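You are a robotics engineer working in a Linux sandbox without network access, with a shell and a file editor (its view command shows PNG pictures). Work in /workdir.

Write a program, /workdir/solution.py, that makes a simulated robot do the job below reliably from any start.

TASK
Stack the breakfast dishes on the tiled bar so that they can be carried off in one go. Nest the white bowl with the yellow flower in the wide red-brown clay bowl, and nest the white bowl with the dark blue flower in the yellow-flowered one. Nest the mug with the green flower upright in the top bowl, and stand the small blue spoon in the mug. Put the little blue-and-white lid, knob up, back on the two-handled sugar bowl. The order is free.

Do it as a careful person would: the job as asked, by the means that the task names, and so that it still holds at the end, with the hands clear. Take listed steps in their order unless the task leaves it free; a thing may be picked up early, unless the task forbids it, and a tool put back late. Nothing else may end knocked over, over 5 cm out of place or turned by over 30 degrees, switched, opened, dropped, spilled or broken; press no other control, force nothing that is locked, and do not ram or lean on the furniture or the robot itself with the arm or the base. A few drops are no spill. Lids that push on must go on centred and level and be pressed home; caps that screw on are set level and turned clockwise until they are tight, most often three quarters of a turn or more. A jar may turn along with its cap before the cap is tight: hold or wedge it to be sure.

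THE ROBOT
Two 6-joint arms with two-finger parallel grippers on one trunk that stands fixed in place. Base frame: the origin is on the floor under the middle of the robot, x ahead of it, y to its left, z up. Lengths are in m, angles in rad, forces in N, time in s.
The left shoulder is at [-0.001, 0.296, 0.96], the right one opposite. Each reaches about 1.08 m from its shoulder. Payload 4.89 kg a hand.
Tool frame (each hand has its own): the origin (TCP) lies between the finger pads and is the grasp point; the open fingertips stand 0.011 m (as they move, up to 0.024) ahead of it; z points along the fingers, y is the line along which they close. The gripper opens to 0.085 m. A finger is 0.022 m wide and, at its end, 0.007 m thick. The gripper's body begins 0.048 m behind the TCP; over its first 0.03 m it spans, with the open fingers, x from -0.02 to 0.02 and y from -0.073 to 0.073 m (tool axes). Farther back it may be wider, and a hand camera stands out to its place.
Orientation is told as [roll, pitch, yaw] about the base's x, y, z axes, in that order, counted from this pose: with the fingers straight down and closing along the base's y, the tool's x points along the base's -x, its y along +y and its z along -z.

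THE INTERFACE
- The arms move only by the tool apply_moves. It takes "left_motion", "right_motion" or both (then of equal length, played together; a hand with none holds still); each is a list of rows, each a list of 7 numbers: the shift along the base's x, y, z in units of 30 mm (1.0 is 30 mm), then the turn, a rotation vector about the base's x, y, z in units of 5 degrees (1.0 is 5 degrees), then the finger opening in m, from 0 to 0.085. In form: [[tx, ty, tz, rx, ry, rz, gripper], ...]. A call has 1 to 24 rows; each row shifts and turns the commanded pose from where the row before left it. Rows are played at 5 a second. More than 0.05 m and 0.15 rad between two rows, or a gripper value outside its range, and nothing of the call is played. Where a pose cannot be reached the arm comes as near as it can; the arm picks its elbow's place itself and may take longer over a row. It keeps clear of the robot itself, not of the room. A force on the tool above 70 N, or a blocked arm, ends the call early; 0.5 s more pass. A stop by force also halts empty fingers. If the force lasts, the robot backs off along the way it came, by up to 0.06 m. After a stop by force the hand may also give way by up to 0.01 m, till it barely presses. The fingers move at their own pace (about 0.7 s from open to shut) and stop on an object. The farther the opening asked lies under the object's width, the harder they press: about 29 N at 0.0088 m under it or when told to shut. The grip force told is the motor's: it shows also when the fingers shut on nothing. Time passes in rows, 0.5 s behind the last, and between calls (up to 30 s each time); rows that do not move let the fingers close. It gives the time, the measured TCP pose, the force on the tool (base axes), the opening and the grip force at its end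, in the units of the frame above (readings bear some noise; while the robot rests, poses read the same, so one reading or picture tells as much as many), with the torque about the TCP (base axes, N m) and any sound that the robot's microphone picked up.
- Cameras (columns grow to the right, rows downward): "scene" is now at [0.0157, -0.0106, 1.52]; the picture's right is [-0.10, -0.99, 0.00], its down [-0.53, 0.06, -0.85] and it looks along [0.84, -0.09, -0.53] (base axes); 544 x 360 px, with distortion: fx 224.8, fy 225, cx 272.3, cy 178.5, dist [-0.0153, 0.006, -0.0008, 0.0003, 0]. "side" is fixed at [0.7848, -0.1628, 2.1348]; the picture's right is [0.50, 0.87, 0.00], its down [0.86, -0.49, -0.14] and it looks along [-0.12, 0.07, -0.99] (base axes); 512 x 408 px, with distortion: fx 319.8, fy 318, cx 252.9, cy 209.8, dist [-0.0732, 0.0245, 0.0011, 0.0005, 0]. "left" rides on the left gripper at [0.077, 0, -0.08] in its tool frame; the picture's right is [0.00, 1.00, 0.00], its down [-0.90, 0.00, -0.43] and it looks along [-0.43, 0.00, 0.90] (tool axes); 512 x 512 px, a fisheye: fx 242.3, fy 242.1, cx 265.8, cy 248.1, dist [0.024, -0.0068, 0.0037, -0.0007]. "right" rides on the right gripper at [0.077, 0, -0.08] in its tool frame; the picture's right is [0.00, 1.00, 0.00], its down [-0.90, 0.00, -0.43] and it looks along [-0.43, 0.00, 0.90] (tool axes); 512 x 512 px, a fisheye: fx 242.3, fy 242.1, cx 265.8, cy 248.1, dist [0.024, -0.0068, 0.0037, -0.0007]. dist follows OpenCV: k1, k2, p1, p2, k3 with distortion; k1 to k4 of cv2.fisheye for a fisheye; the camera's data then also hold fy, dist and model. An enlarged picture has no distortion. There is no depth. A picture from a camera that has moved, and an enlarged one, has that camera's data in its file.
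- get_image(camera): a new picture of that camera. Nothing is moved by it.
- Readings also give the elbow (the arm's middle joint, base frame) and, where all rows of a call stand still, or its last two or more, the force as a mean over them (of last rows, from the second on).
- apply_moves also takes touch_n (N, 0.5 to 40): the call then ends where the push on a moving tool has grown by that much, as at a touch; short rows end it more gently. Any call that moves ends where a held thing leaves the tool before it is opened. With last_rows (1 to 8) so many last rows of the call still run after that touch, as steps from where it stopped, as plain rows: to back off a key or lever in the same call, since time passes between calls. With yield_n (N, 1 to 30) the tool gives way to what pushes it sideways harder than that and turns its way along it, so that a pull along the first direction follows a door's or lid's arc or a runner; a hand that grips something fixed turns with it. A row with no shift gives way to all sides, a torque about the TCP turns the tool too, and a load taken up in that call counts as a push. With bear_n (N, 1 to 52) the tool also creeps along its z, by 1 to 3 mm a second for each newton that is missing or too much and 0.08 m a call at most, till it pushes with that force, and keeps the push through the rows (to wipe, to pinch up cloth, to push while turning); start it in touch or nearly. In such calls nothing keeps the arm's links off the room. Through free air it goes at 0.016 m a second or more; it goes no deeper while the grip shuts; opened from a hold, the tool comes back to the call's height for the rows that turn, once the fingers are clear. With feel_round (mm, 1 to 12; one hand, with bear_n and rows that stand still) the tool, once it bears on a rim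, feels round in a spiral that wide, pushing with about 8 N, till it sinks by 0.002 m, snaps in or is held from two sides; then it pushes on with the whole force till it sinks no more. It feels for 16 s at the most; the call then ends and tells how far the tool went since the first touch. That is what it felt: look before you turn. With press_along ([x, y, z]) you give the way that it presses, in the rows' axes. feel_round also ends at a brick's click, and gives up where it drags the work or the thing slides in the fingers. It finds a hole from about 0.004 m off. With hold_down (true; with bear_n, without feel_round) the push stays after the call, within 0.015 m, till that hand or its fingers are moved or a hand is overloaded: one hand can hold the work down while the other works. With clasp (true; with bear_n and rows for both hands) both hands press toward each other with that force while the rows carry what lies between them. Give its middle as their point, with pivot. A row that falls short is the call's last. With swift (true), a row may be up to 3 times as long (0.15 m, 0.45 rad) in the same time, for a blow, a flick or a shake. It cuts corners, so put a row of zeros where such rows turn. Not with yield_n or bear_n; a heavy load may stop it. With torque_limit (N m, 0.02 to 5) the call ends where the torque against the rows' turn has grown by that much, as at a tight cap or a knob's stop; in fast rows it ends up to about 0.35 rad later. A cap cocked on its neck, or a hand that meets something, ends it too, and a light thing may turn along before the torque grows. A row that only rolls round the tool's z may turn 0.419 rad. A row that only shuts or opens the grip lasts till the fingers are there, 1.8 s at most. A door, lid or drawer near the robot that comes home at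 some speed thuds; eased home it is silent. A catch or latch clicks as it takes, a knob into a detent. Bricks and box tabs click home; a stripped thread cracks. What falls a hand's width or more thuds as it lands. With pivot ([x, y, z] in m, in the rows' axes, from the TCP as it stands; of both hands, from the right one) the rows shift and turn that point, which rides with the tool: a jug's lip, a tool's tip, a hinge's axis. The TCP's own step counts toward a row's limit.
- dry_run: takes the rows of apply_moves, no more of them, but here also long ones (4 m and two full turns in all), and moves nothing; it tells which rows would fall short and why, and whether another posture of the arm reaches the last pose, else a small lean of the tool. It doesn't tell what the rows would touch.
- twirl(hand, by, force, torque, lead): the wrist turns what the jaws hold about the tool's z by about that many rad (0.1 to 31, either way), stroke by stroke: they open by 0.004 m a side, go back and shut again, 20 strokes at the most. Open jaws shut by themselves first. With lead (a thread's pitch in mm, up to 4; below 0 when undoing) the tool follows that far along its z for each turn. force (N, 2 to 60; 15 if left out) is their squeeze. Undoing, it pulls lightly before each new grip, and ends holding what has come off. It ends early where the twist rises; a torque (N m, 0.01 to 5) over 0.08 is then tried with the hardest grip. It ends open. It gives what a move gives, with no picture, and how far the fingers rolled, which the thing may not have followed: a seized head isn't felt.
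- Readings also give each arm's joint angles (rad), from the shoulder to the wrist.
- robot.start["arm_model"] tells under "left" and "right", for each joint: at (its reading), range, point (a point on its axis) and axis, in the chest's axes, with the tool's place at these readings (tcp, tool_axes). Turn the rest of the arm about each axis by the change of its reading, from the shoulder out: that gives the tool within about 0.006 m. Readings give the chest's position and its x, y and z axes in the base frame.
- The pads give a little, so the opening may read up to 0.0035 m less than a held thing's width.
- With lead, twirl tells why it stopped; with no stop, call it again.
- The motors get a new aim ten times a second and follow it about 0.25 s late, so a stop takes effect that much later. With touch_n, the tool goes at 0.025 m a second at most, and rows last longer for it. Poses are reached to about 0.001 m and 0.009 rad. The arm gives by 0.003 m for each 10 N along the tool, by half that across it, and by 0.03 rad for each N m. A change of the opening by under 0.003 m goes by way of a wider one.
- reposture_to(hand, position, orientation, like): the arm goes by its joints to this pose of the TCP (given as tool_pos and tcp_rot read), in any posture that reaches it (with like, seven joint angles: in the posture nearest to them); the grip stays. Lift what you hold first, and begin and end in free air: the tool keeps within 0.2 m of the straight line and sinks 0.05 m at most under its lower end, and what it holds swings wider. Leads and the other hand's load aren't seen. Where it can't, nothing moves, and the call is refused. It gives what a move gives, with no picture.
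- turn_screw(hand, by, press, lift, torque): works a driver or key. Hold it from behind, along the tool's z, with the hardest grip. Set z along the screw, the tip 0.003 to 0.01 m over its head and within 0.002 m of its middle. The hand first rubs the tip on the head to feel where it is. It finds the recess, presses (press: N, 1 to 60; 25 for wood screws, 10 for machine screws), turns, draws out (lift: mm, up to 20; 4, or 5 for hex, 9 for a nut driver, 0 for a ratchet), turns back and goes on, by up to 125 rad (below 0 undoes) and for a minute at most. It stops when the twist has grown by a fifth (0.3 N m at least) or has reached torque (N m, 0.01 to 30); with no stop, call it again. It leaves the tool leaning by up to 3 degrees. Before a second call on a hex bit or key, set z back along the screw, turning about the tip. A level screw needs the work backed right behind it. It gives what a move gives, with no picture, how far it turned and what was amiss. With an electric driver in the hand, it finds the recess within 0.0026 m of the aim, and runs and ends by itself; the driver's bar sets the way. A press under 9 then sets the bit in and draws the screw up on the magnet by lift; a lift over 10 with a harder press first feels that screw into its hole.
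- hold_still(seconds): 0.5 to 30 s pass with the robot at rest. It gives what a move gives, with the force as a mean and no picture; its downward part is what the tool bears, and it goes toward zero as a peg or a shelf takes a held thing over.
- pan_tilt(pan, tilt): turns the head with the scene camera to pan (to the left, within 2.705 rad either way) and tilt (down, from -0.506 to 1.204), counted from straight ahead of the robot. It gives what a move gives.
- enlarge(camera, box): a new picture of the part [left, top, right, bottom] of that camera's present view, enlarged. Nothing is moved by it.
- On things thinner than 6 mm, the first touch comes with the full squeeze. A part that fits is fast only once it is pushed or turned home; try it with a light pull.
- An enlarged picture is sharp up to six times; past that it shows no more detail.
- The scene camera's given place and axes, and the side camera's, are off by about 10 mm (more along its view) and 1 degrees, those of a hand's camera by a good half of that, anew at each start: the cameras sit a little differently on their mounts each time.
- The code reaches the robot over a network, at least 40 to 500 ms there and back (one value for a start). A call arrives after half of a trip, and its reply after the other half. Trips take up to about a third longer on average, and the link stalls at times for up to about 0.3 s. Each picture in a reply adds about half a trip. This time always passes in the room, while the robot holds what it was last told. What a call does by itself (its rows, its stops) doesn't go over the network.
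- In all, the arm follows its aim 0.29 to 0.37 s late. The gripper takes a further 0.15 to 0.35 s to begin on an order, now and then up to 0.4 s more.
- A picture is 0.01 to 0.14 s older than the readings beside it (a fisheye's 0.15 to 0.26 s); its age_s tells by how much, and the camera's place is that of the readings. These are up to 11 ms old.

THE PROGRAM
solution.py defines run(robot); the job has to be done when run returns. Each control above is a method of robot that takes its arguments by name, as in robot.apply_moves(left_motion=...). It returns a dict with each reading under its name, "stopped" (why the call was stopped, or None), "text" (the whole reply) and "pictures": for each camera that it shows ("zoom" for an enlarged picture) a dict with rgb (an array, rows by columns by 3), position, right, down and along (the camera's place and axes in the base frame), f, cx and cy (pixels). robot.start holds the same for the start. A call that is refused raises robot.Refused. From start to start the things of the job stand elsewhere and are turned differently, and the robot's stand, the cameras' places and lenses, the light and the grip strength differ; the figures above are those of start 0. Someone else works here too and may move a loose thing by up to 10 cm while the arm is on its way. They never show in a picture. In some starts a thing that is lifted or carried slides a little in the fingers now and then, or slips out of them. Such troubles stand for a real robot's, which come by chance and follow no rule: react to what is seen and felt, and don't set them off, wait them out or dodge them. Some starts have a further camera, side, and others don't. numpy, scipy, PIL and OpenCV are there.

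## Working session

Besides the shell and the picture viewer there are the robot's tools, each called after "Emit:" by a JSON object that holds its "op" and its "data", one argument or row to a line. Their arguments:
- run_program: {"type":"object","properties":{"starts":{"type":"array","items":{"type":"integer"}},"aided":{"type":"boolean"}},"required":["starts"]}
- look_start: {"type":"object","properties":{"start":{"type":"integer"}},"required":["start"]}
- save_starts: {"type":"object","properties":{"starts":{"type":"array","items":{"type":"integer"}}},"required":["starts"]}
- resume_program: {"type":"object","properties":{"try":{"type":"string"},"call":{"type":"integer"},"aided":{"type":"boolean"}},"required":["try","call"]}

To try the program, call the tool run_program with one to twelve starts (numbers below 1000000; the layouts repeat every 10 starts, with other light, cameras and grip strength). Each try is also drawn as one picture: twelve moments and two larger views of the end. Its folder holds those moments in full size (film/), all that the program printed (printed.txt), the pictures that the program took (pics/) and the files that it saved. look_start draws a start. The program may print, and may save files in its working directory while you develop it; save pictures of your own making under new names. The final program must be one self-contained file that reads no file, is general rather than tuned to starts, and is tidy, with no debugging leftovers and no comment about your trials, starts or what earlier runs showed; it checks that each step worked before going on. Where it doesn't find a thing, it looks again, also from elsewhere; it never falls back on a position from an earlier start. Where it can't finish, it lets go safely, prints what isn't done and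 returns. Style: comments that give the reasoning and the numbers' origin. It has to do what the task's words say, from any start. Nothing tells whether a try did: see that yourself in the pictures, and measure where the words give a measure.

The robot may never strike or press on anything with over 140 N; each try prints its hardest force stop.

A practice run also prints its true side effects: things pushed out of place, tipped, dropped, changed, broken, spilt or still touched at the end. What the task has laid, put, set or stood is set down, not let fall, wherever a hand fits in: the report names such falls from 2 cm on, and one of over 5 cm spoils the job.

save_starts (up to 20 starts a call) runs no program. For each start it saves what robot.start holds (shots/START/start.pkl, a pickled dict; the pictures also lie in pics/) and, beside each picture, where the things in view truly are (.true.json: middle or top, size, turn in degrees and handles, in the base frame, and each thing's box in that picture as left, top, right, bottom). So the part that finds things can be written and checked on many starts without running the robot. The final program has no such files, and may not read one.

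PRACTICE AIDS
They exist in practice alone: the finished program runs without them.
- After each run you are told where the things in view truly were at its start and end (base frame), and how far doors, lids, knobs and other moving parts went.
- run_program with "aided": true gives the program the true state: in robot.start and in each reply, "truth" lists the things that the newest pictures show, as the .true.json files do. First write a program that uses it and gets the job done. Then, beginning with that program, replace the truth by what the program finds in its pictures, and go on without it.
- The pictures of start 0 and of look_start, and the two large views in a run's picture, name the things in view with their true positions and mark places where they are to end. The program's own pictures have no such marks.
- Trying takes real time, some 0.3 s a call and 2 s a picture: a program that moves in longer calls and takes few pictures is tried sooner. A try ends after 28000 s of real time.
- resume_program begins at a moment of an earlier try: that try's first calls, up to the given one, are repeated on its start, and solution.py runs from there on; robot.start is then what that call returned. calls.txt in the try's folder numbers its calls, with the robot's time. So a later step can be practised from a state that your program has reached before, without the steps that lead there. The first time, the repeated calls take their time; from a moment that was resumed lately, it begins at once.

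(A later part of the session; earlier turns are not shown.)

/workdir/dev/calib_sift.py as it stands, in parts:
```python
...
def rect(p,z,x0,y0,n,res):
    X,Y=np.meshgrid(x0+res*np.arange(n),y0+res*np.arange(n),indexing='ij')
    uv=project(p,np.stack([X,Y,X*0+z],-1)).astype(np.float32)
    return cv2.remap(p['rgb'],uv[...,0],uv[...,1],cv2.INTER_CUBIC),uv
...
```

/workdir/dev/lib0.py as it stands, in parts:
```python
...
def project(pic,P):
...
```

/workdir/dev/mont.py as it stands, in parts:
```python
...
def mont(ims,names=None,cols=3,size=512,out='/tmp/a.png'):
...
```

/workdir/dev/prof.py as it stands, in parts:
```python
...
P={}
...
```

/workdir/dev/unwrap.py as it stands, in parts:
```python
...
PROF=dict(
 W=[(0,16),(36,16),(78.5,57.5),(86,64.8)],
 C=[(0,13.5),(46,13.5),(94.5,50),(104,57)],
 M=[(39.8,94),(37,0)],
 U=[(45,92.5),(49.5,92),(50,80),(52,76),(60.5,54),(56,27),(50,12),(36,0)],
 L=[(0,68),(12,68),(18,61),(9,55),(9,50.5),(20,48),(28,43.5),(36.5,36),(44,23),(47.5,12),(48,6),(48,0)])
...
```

View /tmp/a.png

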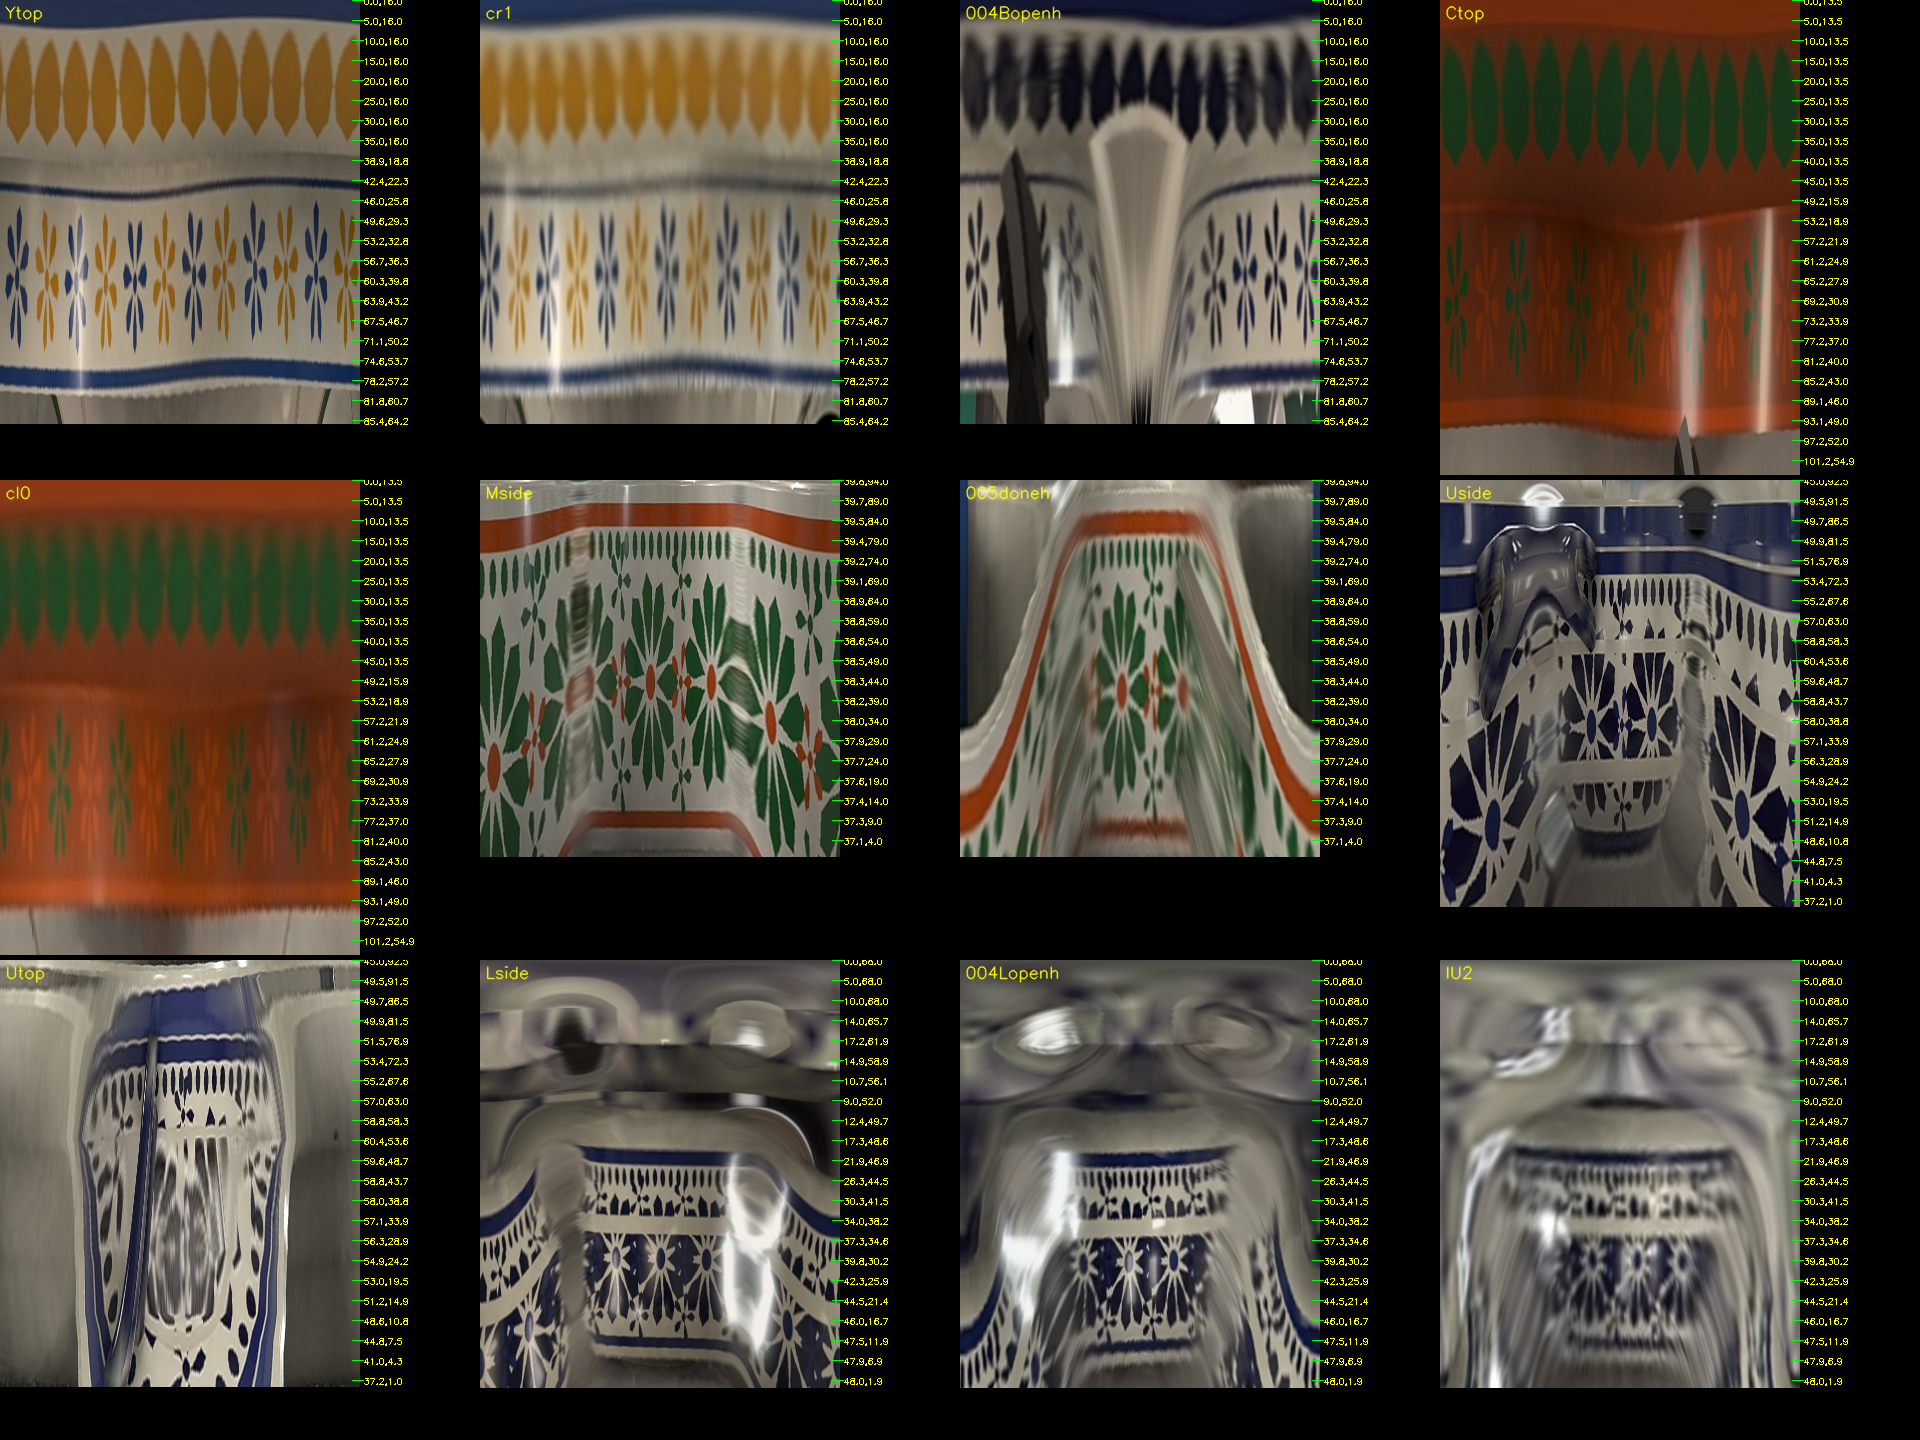

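View /tmp/b.png

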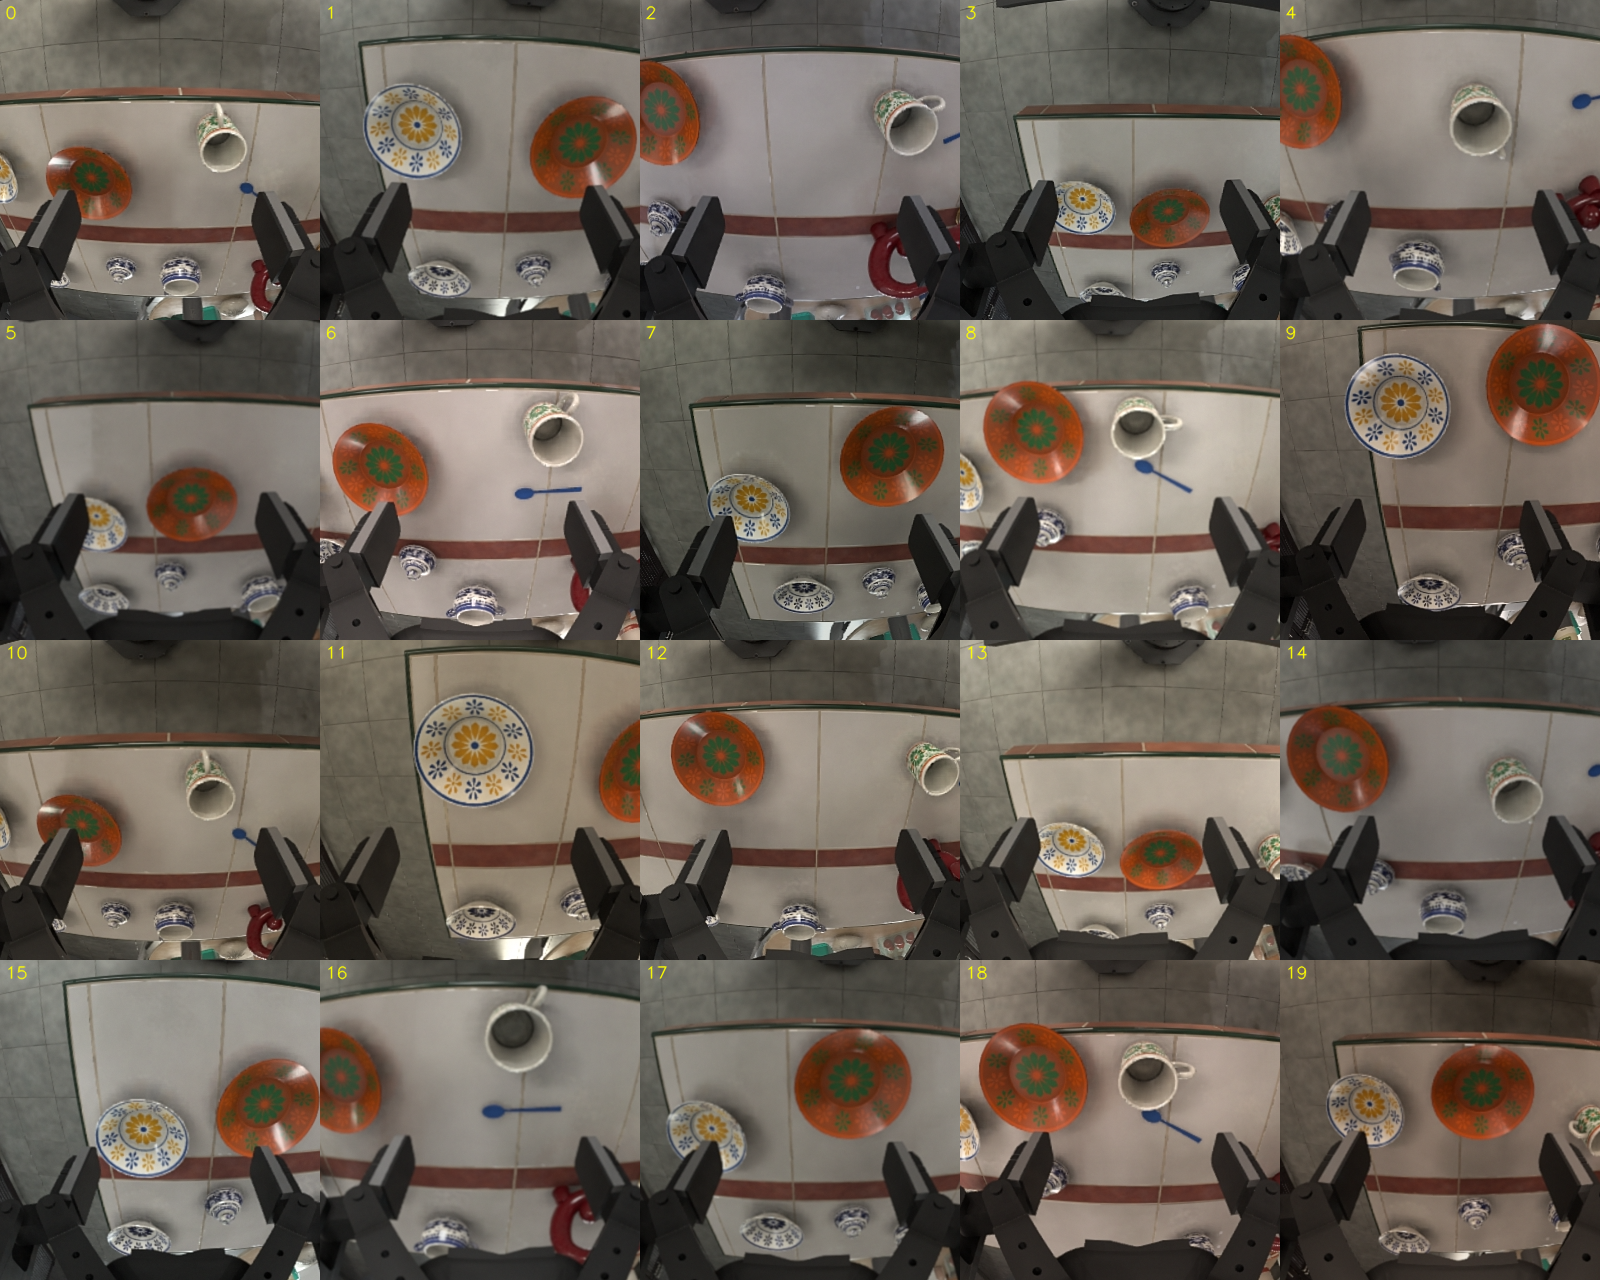

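```bash
cd /workdir; cat > /tmp/t.py <<'E'
import sys; sys.path.insert(0,'/workdir/dev')
from unwrap import *
def white(rgb):
    v=rgb[::4,::4].reshape(-1,3).astype(float); mx=v.max(1); ok=(mx>40)&(mx<245)&(v.min(1)>.68*mx); v=v[ok]; v=v[v.sum(1)>np.median(v.sum(1))*.9]; return np.median(v,0)
def ringmean(p,c,pr,half,res=1.):
    pr=np.array(pr,float); s=np.r_[0,np.cumsum(np.linalg.norm(np.diff(pr,axis=0),axis=1))]; t=np.arange(0,s[-1],res)
    r=np.interp(t,s,pr[:,0])/1e3; z=np.interp(t,s,pr[:,1])/1e3
    a0=np.arctan2(*(p['position'][:2]-c[:2])[::-1]); a=a0+np.linspace(*half,200)
    Q=np.dstack([c[0]+r[:,None]*np.cos(a),c[1]+r[:,None]*np.sin(a),.94+c[2]+z[:,None]+0*a])
    uv=project(p,Q).astype(np.float32); im=cv2.remap(p['rgb'],uv[...,0],uv[...,1],cv2.INTER_LINEAR)/white(p['rgb'])
    return r,z,im.mean(1)
Y=np.array([.583,-.306,0]);C=np.array([.598,-.053,0]);M=np.array([.487,.209,0]);L=np.array([.94,-.026,0]);U=np.array([.922,.153,0]);BL=np.array([.972,-.276,0])
for n,c,k,half,res in [('Ytop',Y,'W',(-3.14,3.14),2),('004Bopenh',BL,'W',(2,4.4),2),('Ctop',C,'C',(-3.14,3.14),4),('Mside',M,'M',(-.8,.8),2),('Uside',U,'U',(-.9,.4),2),('Lside',L,'L',(-.8,.8),2)]:
    r,z,v=ringmean(P[n],c,PROF[k],half,res); print(n,white(P[n]['rgb']))
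    print(' '.join(f'[{a*1e3:.0f},{b*1e3:.0f}]{x[0]:.2f},{x[1]:.2f},{x[2]:.2f}' for a,b,x in zip(r,z,v)))
p=P['0050shuth']
im,uv=rect(p,.942,.58,.25,720,.00025); 
Mx=cv2.getRotationMatrix2D(((.338-.25)/.00025,(.6635-.58)/.00025),-39+0,1); im=cv2.warpAffine(im,Mx,(720,720))
p=P['Stop']; im2,uv=rect(p,.942,.58,.25,720,.00025); im2=cv2.warpAffine(im2,Mx,(720,720))
for i in (im,im2):
    b=(i[...,2].astype(int)-i[...,0]>10)
    for ax in(0,1):
        w=b.sum(ax); k=np.nonzero(w)[0]; print(ax,len(k)/4,(w[k[0]:k[-1]:16]/4).tolist())
    print(np.median(i[b],0)/white(p['rgb']))
mont([im,im2],cols=2,size=500)
E
python3 /tmp/t.py
```

```text
Ytop [137. 126. 111.]
[0,16]0.26,0.37,0.62 [2,16]0.27,0.37,0.63 [4,16]0.31,0.40,0.62 [6,16]0.72,0.75,0.83 [8,16]1.01,0.99,0.94 [10,16]0.99,0.92,0.79 [12,16]0.96,0.85,0.63 [14,16]0.95,0.79,0.52 [16,16]0.94,0.75,0.43 [18,16]0.93,0.72,0.36 [20,16]0.91,0.69,0.31 [22,16]0.91,0.68,0.28 [24,16]0.91,0.69,0.31 [26,16]0.90,0.70,0.34 [28,16]0.90,0.71,0.37 [30,16]0.90,0.73,0.43 [32,16]0.91,0.79,0.58 [34,16]0.91,0.86,0.76 [36,16]0.89,0.88,0.84 [37,17]0.84,0.84,0.82 [39,19]0.79,0.79,0.77 [40,20]0.83,0.82,0.79 [42,22]0.84,0.84,0.83 [43,23]0.61,0.63,0.69 [45,24]0.64,0.66,0.71 [46,26]0.87,0.88,0.88 [47,27]0.93,0.92,0.89 [49,29]0.92,0.90,0.86 [50,30]0.89,0.87,0.82 [52,31]0.86,0.85,0.81 [53,33]0.86,0.84,0.80 [55,34]0.89,0.87,0.81 [56,36]0.93,0.90,0.83 [57,37]0.96,0.93,0.85 [59,38]0.92,0.90,0.85 [60,40]0.89,0.88,0.87 [62,41]0.96,0.94,0.90 [63,43]1.00,0.98,0.91 [65,44]1.00,0.98,0.92 [66,45]1.00,0.99,0.94 [67,47]1.01,1.00,0.96 [69,48]1.05,1.05,1.01 [70,50]1.10,1.10,1.06 [72,51]1.15,1.16,1.14 [73,52]1.19,1.21,1.20 [75,54]0.99,1.04,1.10 [76,55]0.52,0.64,0.89 [77,57]0.32,0.46,0.77 [79,58]0.74,0.82,0.97 [80,59]1.02,1.03,1.04 [82,61]0.80,0.80,0.79 [83,62]0.81,0.81,0.80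 [85,63]0.82,0.82,0.81
004Bopenh [133. 123. 111.]
[0,16]0.14,0.18,0.42 [2,16]0.16,0.19,0.39 [4,16]0.40,0.42,0.54 [6,16]0.81,0.83,0.87 [8,16]0.90,0.92,0.92 [10,16]0.75,0.76,0.75 [12,16]0.62,0.62,0.64 [14,16]0.51,0.52,0.55 [16,16]0.43,0.44,0.49 [18,16]0.38,0.38,0.44 [20,16]0.33,0.34,0.40 [22,16]0.34,0.34,0.40 [24,16]0.37,0.37,0.42 [26,16]0.40,0.40,0.44 [28,16]0.43,0.44,0.47 [30,16]0.54,0.54,0.55 [32,16]0.72,0.72,0.71 [34,16]0.86,0.87,0.85 [36,16]0.91,0.92,0.88 [37,17]0.92,0.92,0.88 [39,19]0.91,0.91,0.87 [40,20]0.90,0.91,0.89 [42,22]0.58,0.59,0.63 [43,23]0.59,0.60,0.65 [45,24]0.93,0.94,0.93 [46,26]0.94,0.94,0.91 [47,27]0.90,0.90,0.89 [49,29]0.85,0.86,0.85 [50,30]0.82,0.83,0.83 [52,31]0.79,0.80,0.80 [53,33]0.76,0.77,0.78 [55,34]0.76,0.77,0.78 [56,36]0.80,0.81,0.82 [57,37]0.80,0.80,0.82 [59,38]0.79,0.80,0.82 [60,40]0.80,0.81,0.82 [62,41]0.84,0.85,0.86 [63,43]0.84,0.85,0.86 [65,44]0.86,0.87,0.88 [66,45]0.90,0.91,0.91 [67,47]0.93,0.94,0.94 [69,48]0.96,0.96,0.96 [70,50]1.01,1.02,1.00 [72,51]1.09,1.09,1.06 [73,52]1.12,1.13,1.11 [75,54]0.93,0.95,1.01 [76,55]0.34,0.36,0.53 [77,57]0.31,0.33,0.50 [79,58]0.83,0.87,0.95 [80,59]0.66,0.72,0.71 [82,61]0.48,0.56,0.55 [83,62]0.47,0.56,0.55 [85,63]0.48,0.57,0.56
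Ctop [119. 108.  97.]
[0,14]0.93,0.39,0.13 [4,14]0.93,0.39,0.13 [8,14]0.77,0.37,0.17 [12,14]0.59,0.40,0.20 [16,14]0.43,0.44,0.23 [20,14]0.33,0.46,0.24 [24,14]0.26,0.47,0.25 [28,14]0.26,0.47,0.25 [32,14]0.29,0.45,0.24 [36,14]0.35,0.43,0.23 [40,14]0.56,0.37,0.19 [44,14]0.66,0.33,0.16 [48,15]0.64,0.31,0.14 [51,17]0.67,0.31,0.14 [54,20]0.71,0.37,0.21 [57,22]0.70,0.39,0.22 [60,24]0.72,0.43,0.25 [64,27]0.75,0.46,0.27 [67,29]0.76,0.48,0.29 [70,32]0.80,0.50,0.31 [73,34]0.82,0.51,0.31 [76,36]0.82,0.52,0.32 [80,39]0.85,0.53,0.33 [83,41]0.87,0.53,0.33 [86,44]0.90,0.52,0.33 [89,46]0.98,0.53,0.31 [92,48]1.10,0.55,0.29 [96,51]0.92,0.75,0.67 [99,53]0.81,0.79,0.77 [102,56]0.84,0.82,0.80
Mside [128. 123. 113.]
[40,94]1.23,1.25,1.26 [40,92]1.06,1.07,1.07 [40,90]1.06,1.07,1.07 [40,88]0.81,0.43,0.27 [40,86]0.89,0.43,0.24 [40,84]0.89,0.43,0.23 [39,82]1.11,1.09,1.08 [39,80]0.71,0.81,0.74 [39,78]0.59,0.73,0.63 [39,76]0.65,0.77,0.68 [39,74]0.96,1.01,0.98 [39,72]0.98,1.01,0.99 [39,70]0.91,0.96,0.92 [39,68]0.81,0.88,0.83 [39,66]0.79,0.87,0.81 [39,64]0.64,0.76,0.66 [39,62]0.64,0.76,0.67 [39,60]0.62,0.75,0.65 [39,58]0.61,0.75,0.64 [39,56]0.65,0.77,0.68 [39,54]0.63,0.75,0.65 [39,52]0.56,0.67,0.55 [38,50]0.63,0.70,0.60 [38,48]0.66,0.71,0.60 [38,46]0.58,0.63,0.51 [38,44]0.77,0.69,0.58 [38,42]0.62,0.64,0.52 [38,40]0.61,0.65,0.54 [38,38]0.62,0.67,0.57 [38,36]0.55,0.63,0.52 [38,34]0.56,0.66,0.56 [38,32]0.61,0.71,0.63 [38,30]0.56,0.67,0.58 [38,28]0.51,0.63,0.53 [38,26]0.54,0.65,0.55 [38,24]0.55,0.65,0.57 [38,22]0.70,0.76,0.71 [38,20]0.60,0.67,0.61 [38,18]0.78,0.82,0.79 [37,16]0.78,0.81,0.78 [37,14]0.78,0.80,0.78 [37,12]0.83,0.80,0.78 [37,10]0.66,0.31,0.17 [37,8]0.62,0.30,0.17 [37,6]0.70,0.69,0.69 [37,4]0.63,0.64,0.64 [37,2]0.57,0.58,0.58 [37,0]0.56,0.55,0.55
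Uside [113. 108. 102.]
[45,92]1.27,1.30,1.30 [47,92]1.22,1.23,1.20 [49,92]1.19,1.20,1.14 [50,91]1.23,1.24,1.19 [50,89]0.38,0.43,0.68 [50,87]0.36,0.41,0.67 [50,85]0.43,0.49,0.71 [50,83]0.46,0.51,0.71 [50,81]0.48,0.52,0.70 [51,79]0.44,0.45,0.56 [52,77]0.39,0.41,0.58 [52,75]0.38,0.40,0.57 [53,73]1.04,1.05,1.04 [54,71]0.71,0.71,0.73 [55,69]0.57,0.57,0.62 [55,68]0.65,0.65,0.69 [56,66]0.91,0.92,0.91 [57,64]0.88,0.89,0.90 [57,62]0.80,0.81,0.84 [58,60]0.94,0.94,0.95 [59,58]1.09,1.09,1.06 [60,56]1.14,1.13,1.08 [60,55]0.69,0.67,0.70 [60,53]0.62,0.61,0.67 [60,51]0.62,0.62,0.67 [60,49]0.68,0.67,0.72 [59,47]0.57,0.56,0.63 [59,45]0.58,0.56,0.64 [59,43]0.59,0.58,0.66 [58,41]0.52,0.51,0.61 [58,39]0.52,0.51,0.62 [58,37]0.61,0.61,0.71 [57,35]0.44,0.44,0.54 [57,33]0.60,0.60,0.67 [57,31]0.57,0.57,0.63 [56,29]0.97,0.96,0.94 [56,27]1.00,0.98,0.93 [55,25]0.96,0.94,0.90 [55,23]0.53,0.52,0.52 [54,21]0.51,0.50,0.51 [53,20]0.62,0.62,0.62 [52,18]0.59,0.58,0.57 [52,16]0.69,0.69,0.66 [51,14]0.69,0.69,0.67 [50,12]0.33,0.34,0.38 [49,11]0.27,0.28,0.35 [47,9]0.25,0.25,0.31 [46,8]0.44,0.44,0.47 [44,7]0.64,0.64,0.63 [43,6]0.60,0.59,0.57 [41,4]0.58,0.58,0.56 [39,3]0.58,0.57,0.55 [38,2]0.58,0.57,0.55 [36,0]0.58,0.57,0.55
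Lside [107. 100.  89.]
[0,68]0.67,0.67,0.78 [2,68]0.61,0.60,0.73 [4,68]0.62,0.62,0.76 [6,68]0.73,0.73,0.87 [8,68]0.85,0.85,0.96 [10,68]0.93,0.94,1.03 [12,68]0.97,0.97,1.05 [13,66]1.08,1.08,1.14 [15,65]1.16,1.17,1.21 [16,63]1.18,1.19,1.21 [17,62]1.22,1.23,1.25 [17,61]0.52,0.52,0.56 [16,59]0.59,0.59,0.61 [14,58]0.62,0.62,0.63 [12,57]0.60,0.60,0.60 [11,56]0.54,0.54,0.56 [9,55]0.43,0.42,0.45 [9,53]0.54,0.54,0.56 [9,51]0.55,0.54,0.57 [10,50]0.82,0.83,0.82 [12,50]0.99,0.99,0.96 [14,49]1.12,1.13,1.09 [16,49]1.18,1.19,1.14 [18,48]1.25,1.27,1.24 [20,48]0.28,0.31,0.54 [22,47]0.21,0.27,0.60 [24,46]1.31,1.33,1.35 [25,45]0.73,0.74,0.80 [27,44]0.92,0.93,0.96 [29,43]1.30,1.32,1.30 [30,42]0.92,0.93,0.96 [32,40]0.66,0.68,0.76 [33,39]1.12,1.13,1.14 [35,38]1.39,1.39,1.35 [36,36]1.40,1.41,1.39 [37,35]0.69,0.70,0.79 [38,33]0.85,0.87,0.96 [39,31]0.66,0.68,0.83 [40,29]0.68,0.70,0.82 [41,28]0.79,0.81,0.89 [42,26]0.64,0.65,0.74 [43,24]0.63,0.65,0.73 [44,22]0.53,0.54,0.63 [45,20]0.54,0.55,0.64 [45,19]0.85,0.86,0.90 [46,17]0.97,0.98,0.97 [47,15]0.98,0.97,0.95 [47,13]0.83,0.84,0.89 [48,11]0.24,0.25,0.45 [48,9]1.02,1.01,0.97 [48,7]0.45,0.44,0.42 [48,5]0.39,0.39,0.38 [48,3]0.51,0.51,0.51 [48,1]0.71,0.71,0.72
0 43.75 [3.75, 28.0, 36.5, 40.0, 41.0, 61.75, 67.5, 57.25, 45.0, 38.0, 17.75]
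1 140.75 [3.25, 17.5, 23.25, 26.25, 28.5, 29.0, 28.5, 26.75, 24.0, 19.0, 9.5, 6.0, 6.0, 6.5, 6.5, 6.75, 7.0, 7.25, 7.5, 7.75, 8.0, 8.0, 8.5, 8.75, 8.75, 9.0, 9.5, 9.75, 9.75, 9.75, 9.5, 9.75, 9.5, 9.75, 10.25, 4.5]
[0.22522523 0.42307692 0.77894737]
0 44.5 [0.25, 27.5, 36.0, 39.5, 40.25, 59.75, 65.5, 55.5, 46.5, 39.25, 21.5, 3.25]
1 138.5 [4.0, 17.25, 23.0, 26.25, 28.25, 28.5, 28.25, 26.0, 23.5, 17.75, 9.0, 6.0, 6.25, 6.5, 6.75, 7.0, 7.25, 7.5, 7.75, 8.0, 8.25, 8.5, 8.75, 9.0, 9.25, 9.25, 9.75, 10.0, 10.25, 10.25, 10.5, 10.75, 11.0, 11.25, 10.5]
[0.21621622 0.40384615 0.75789474]
```

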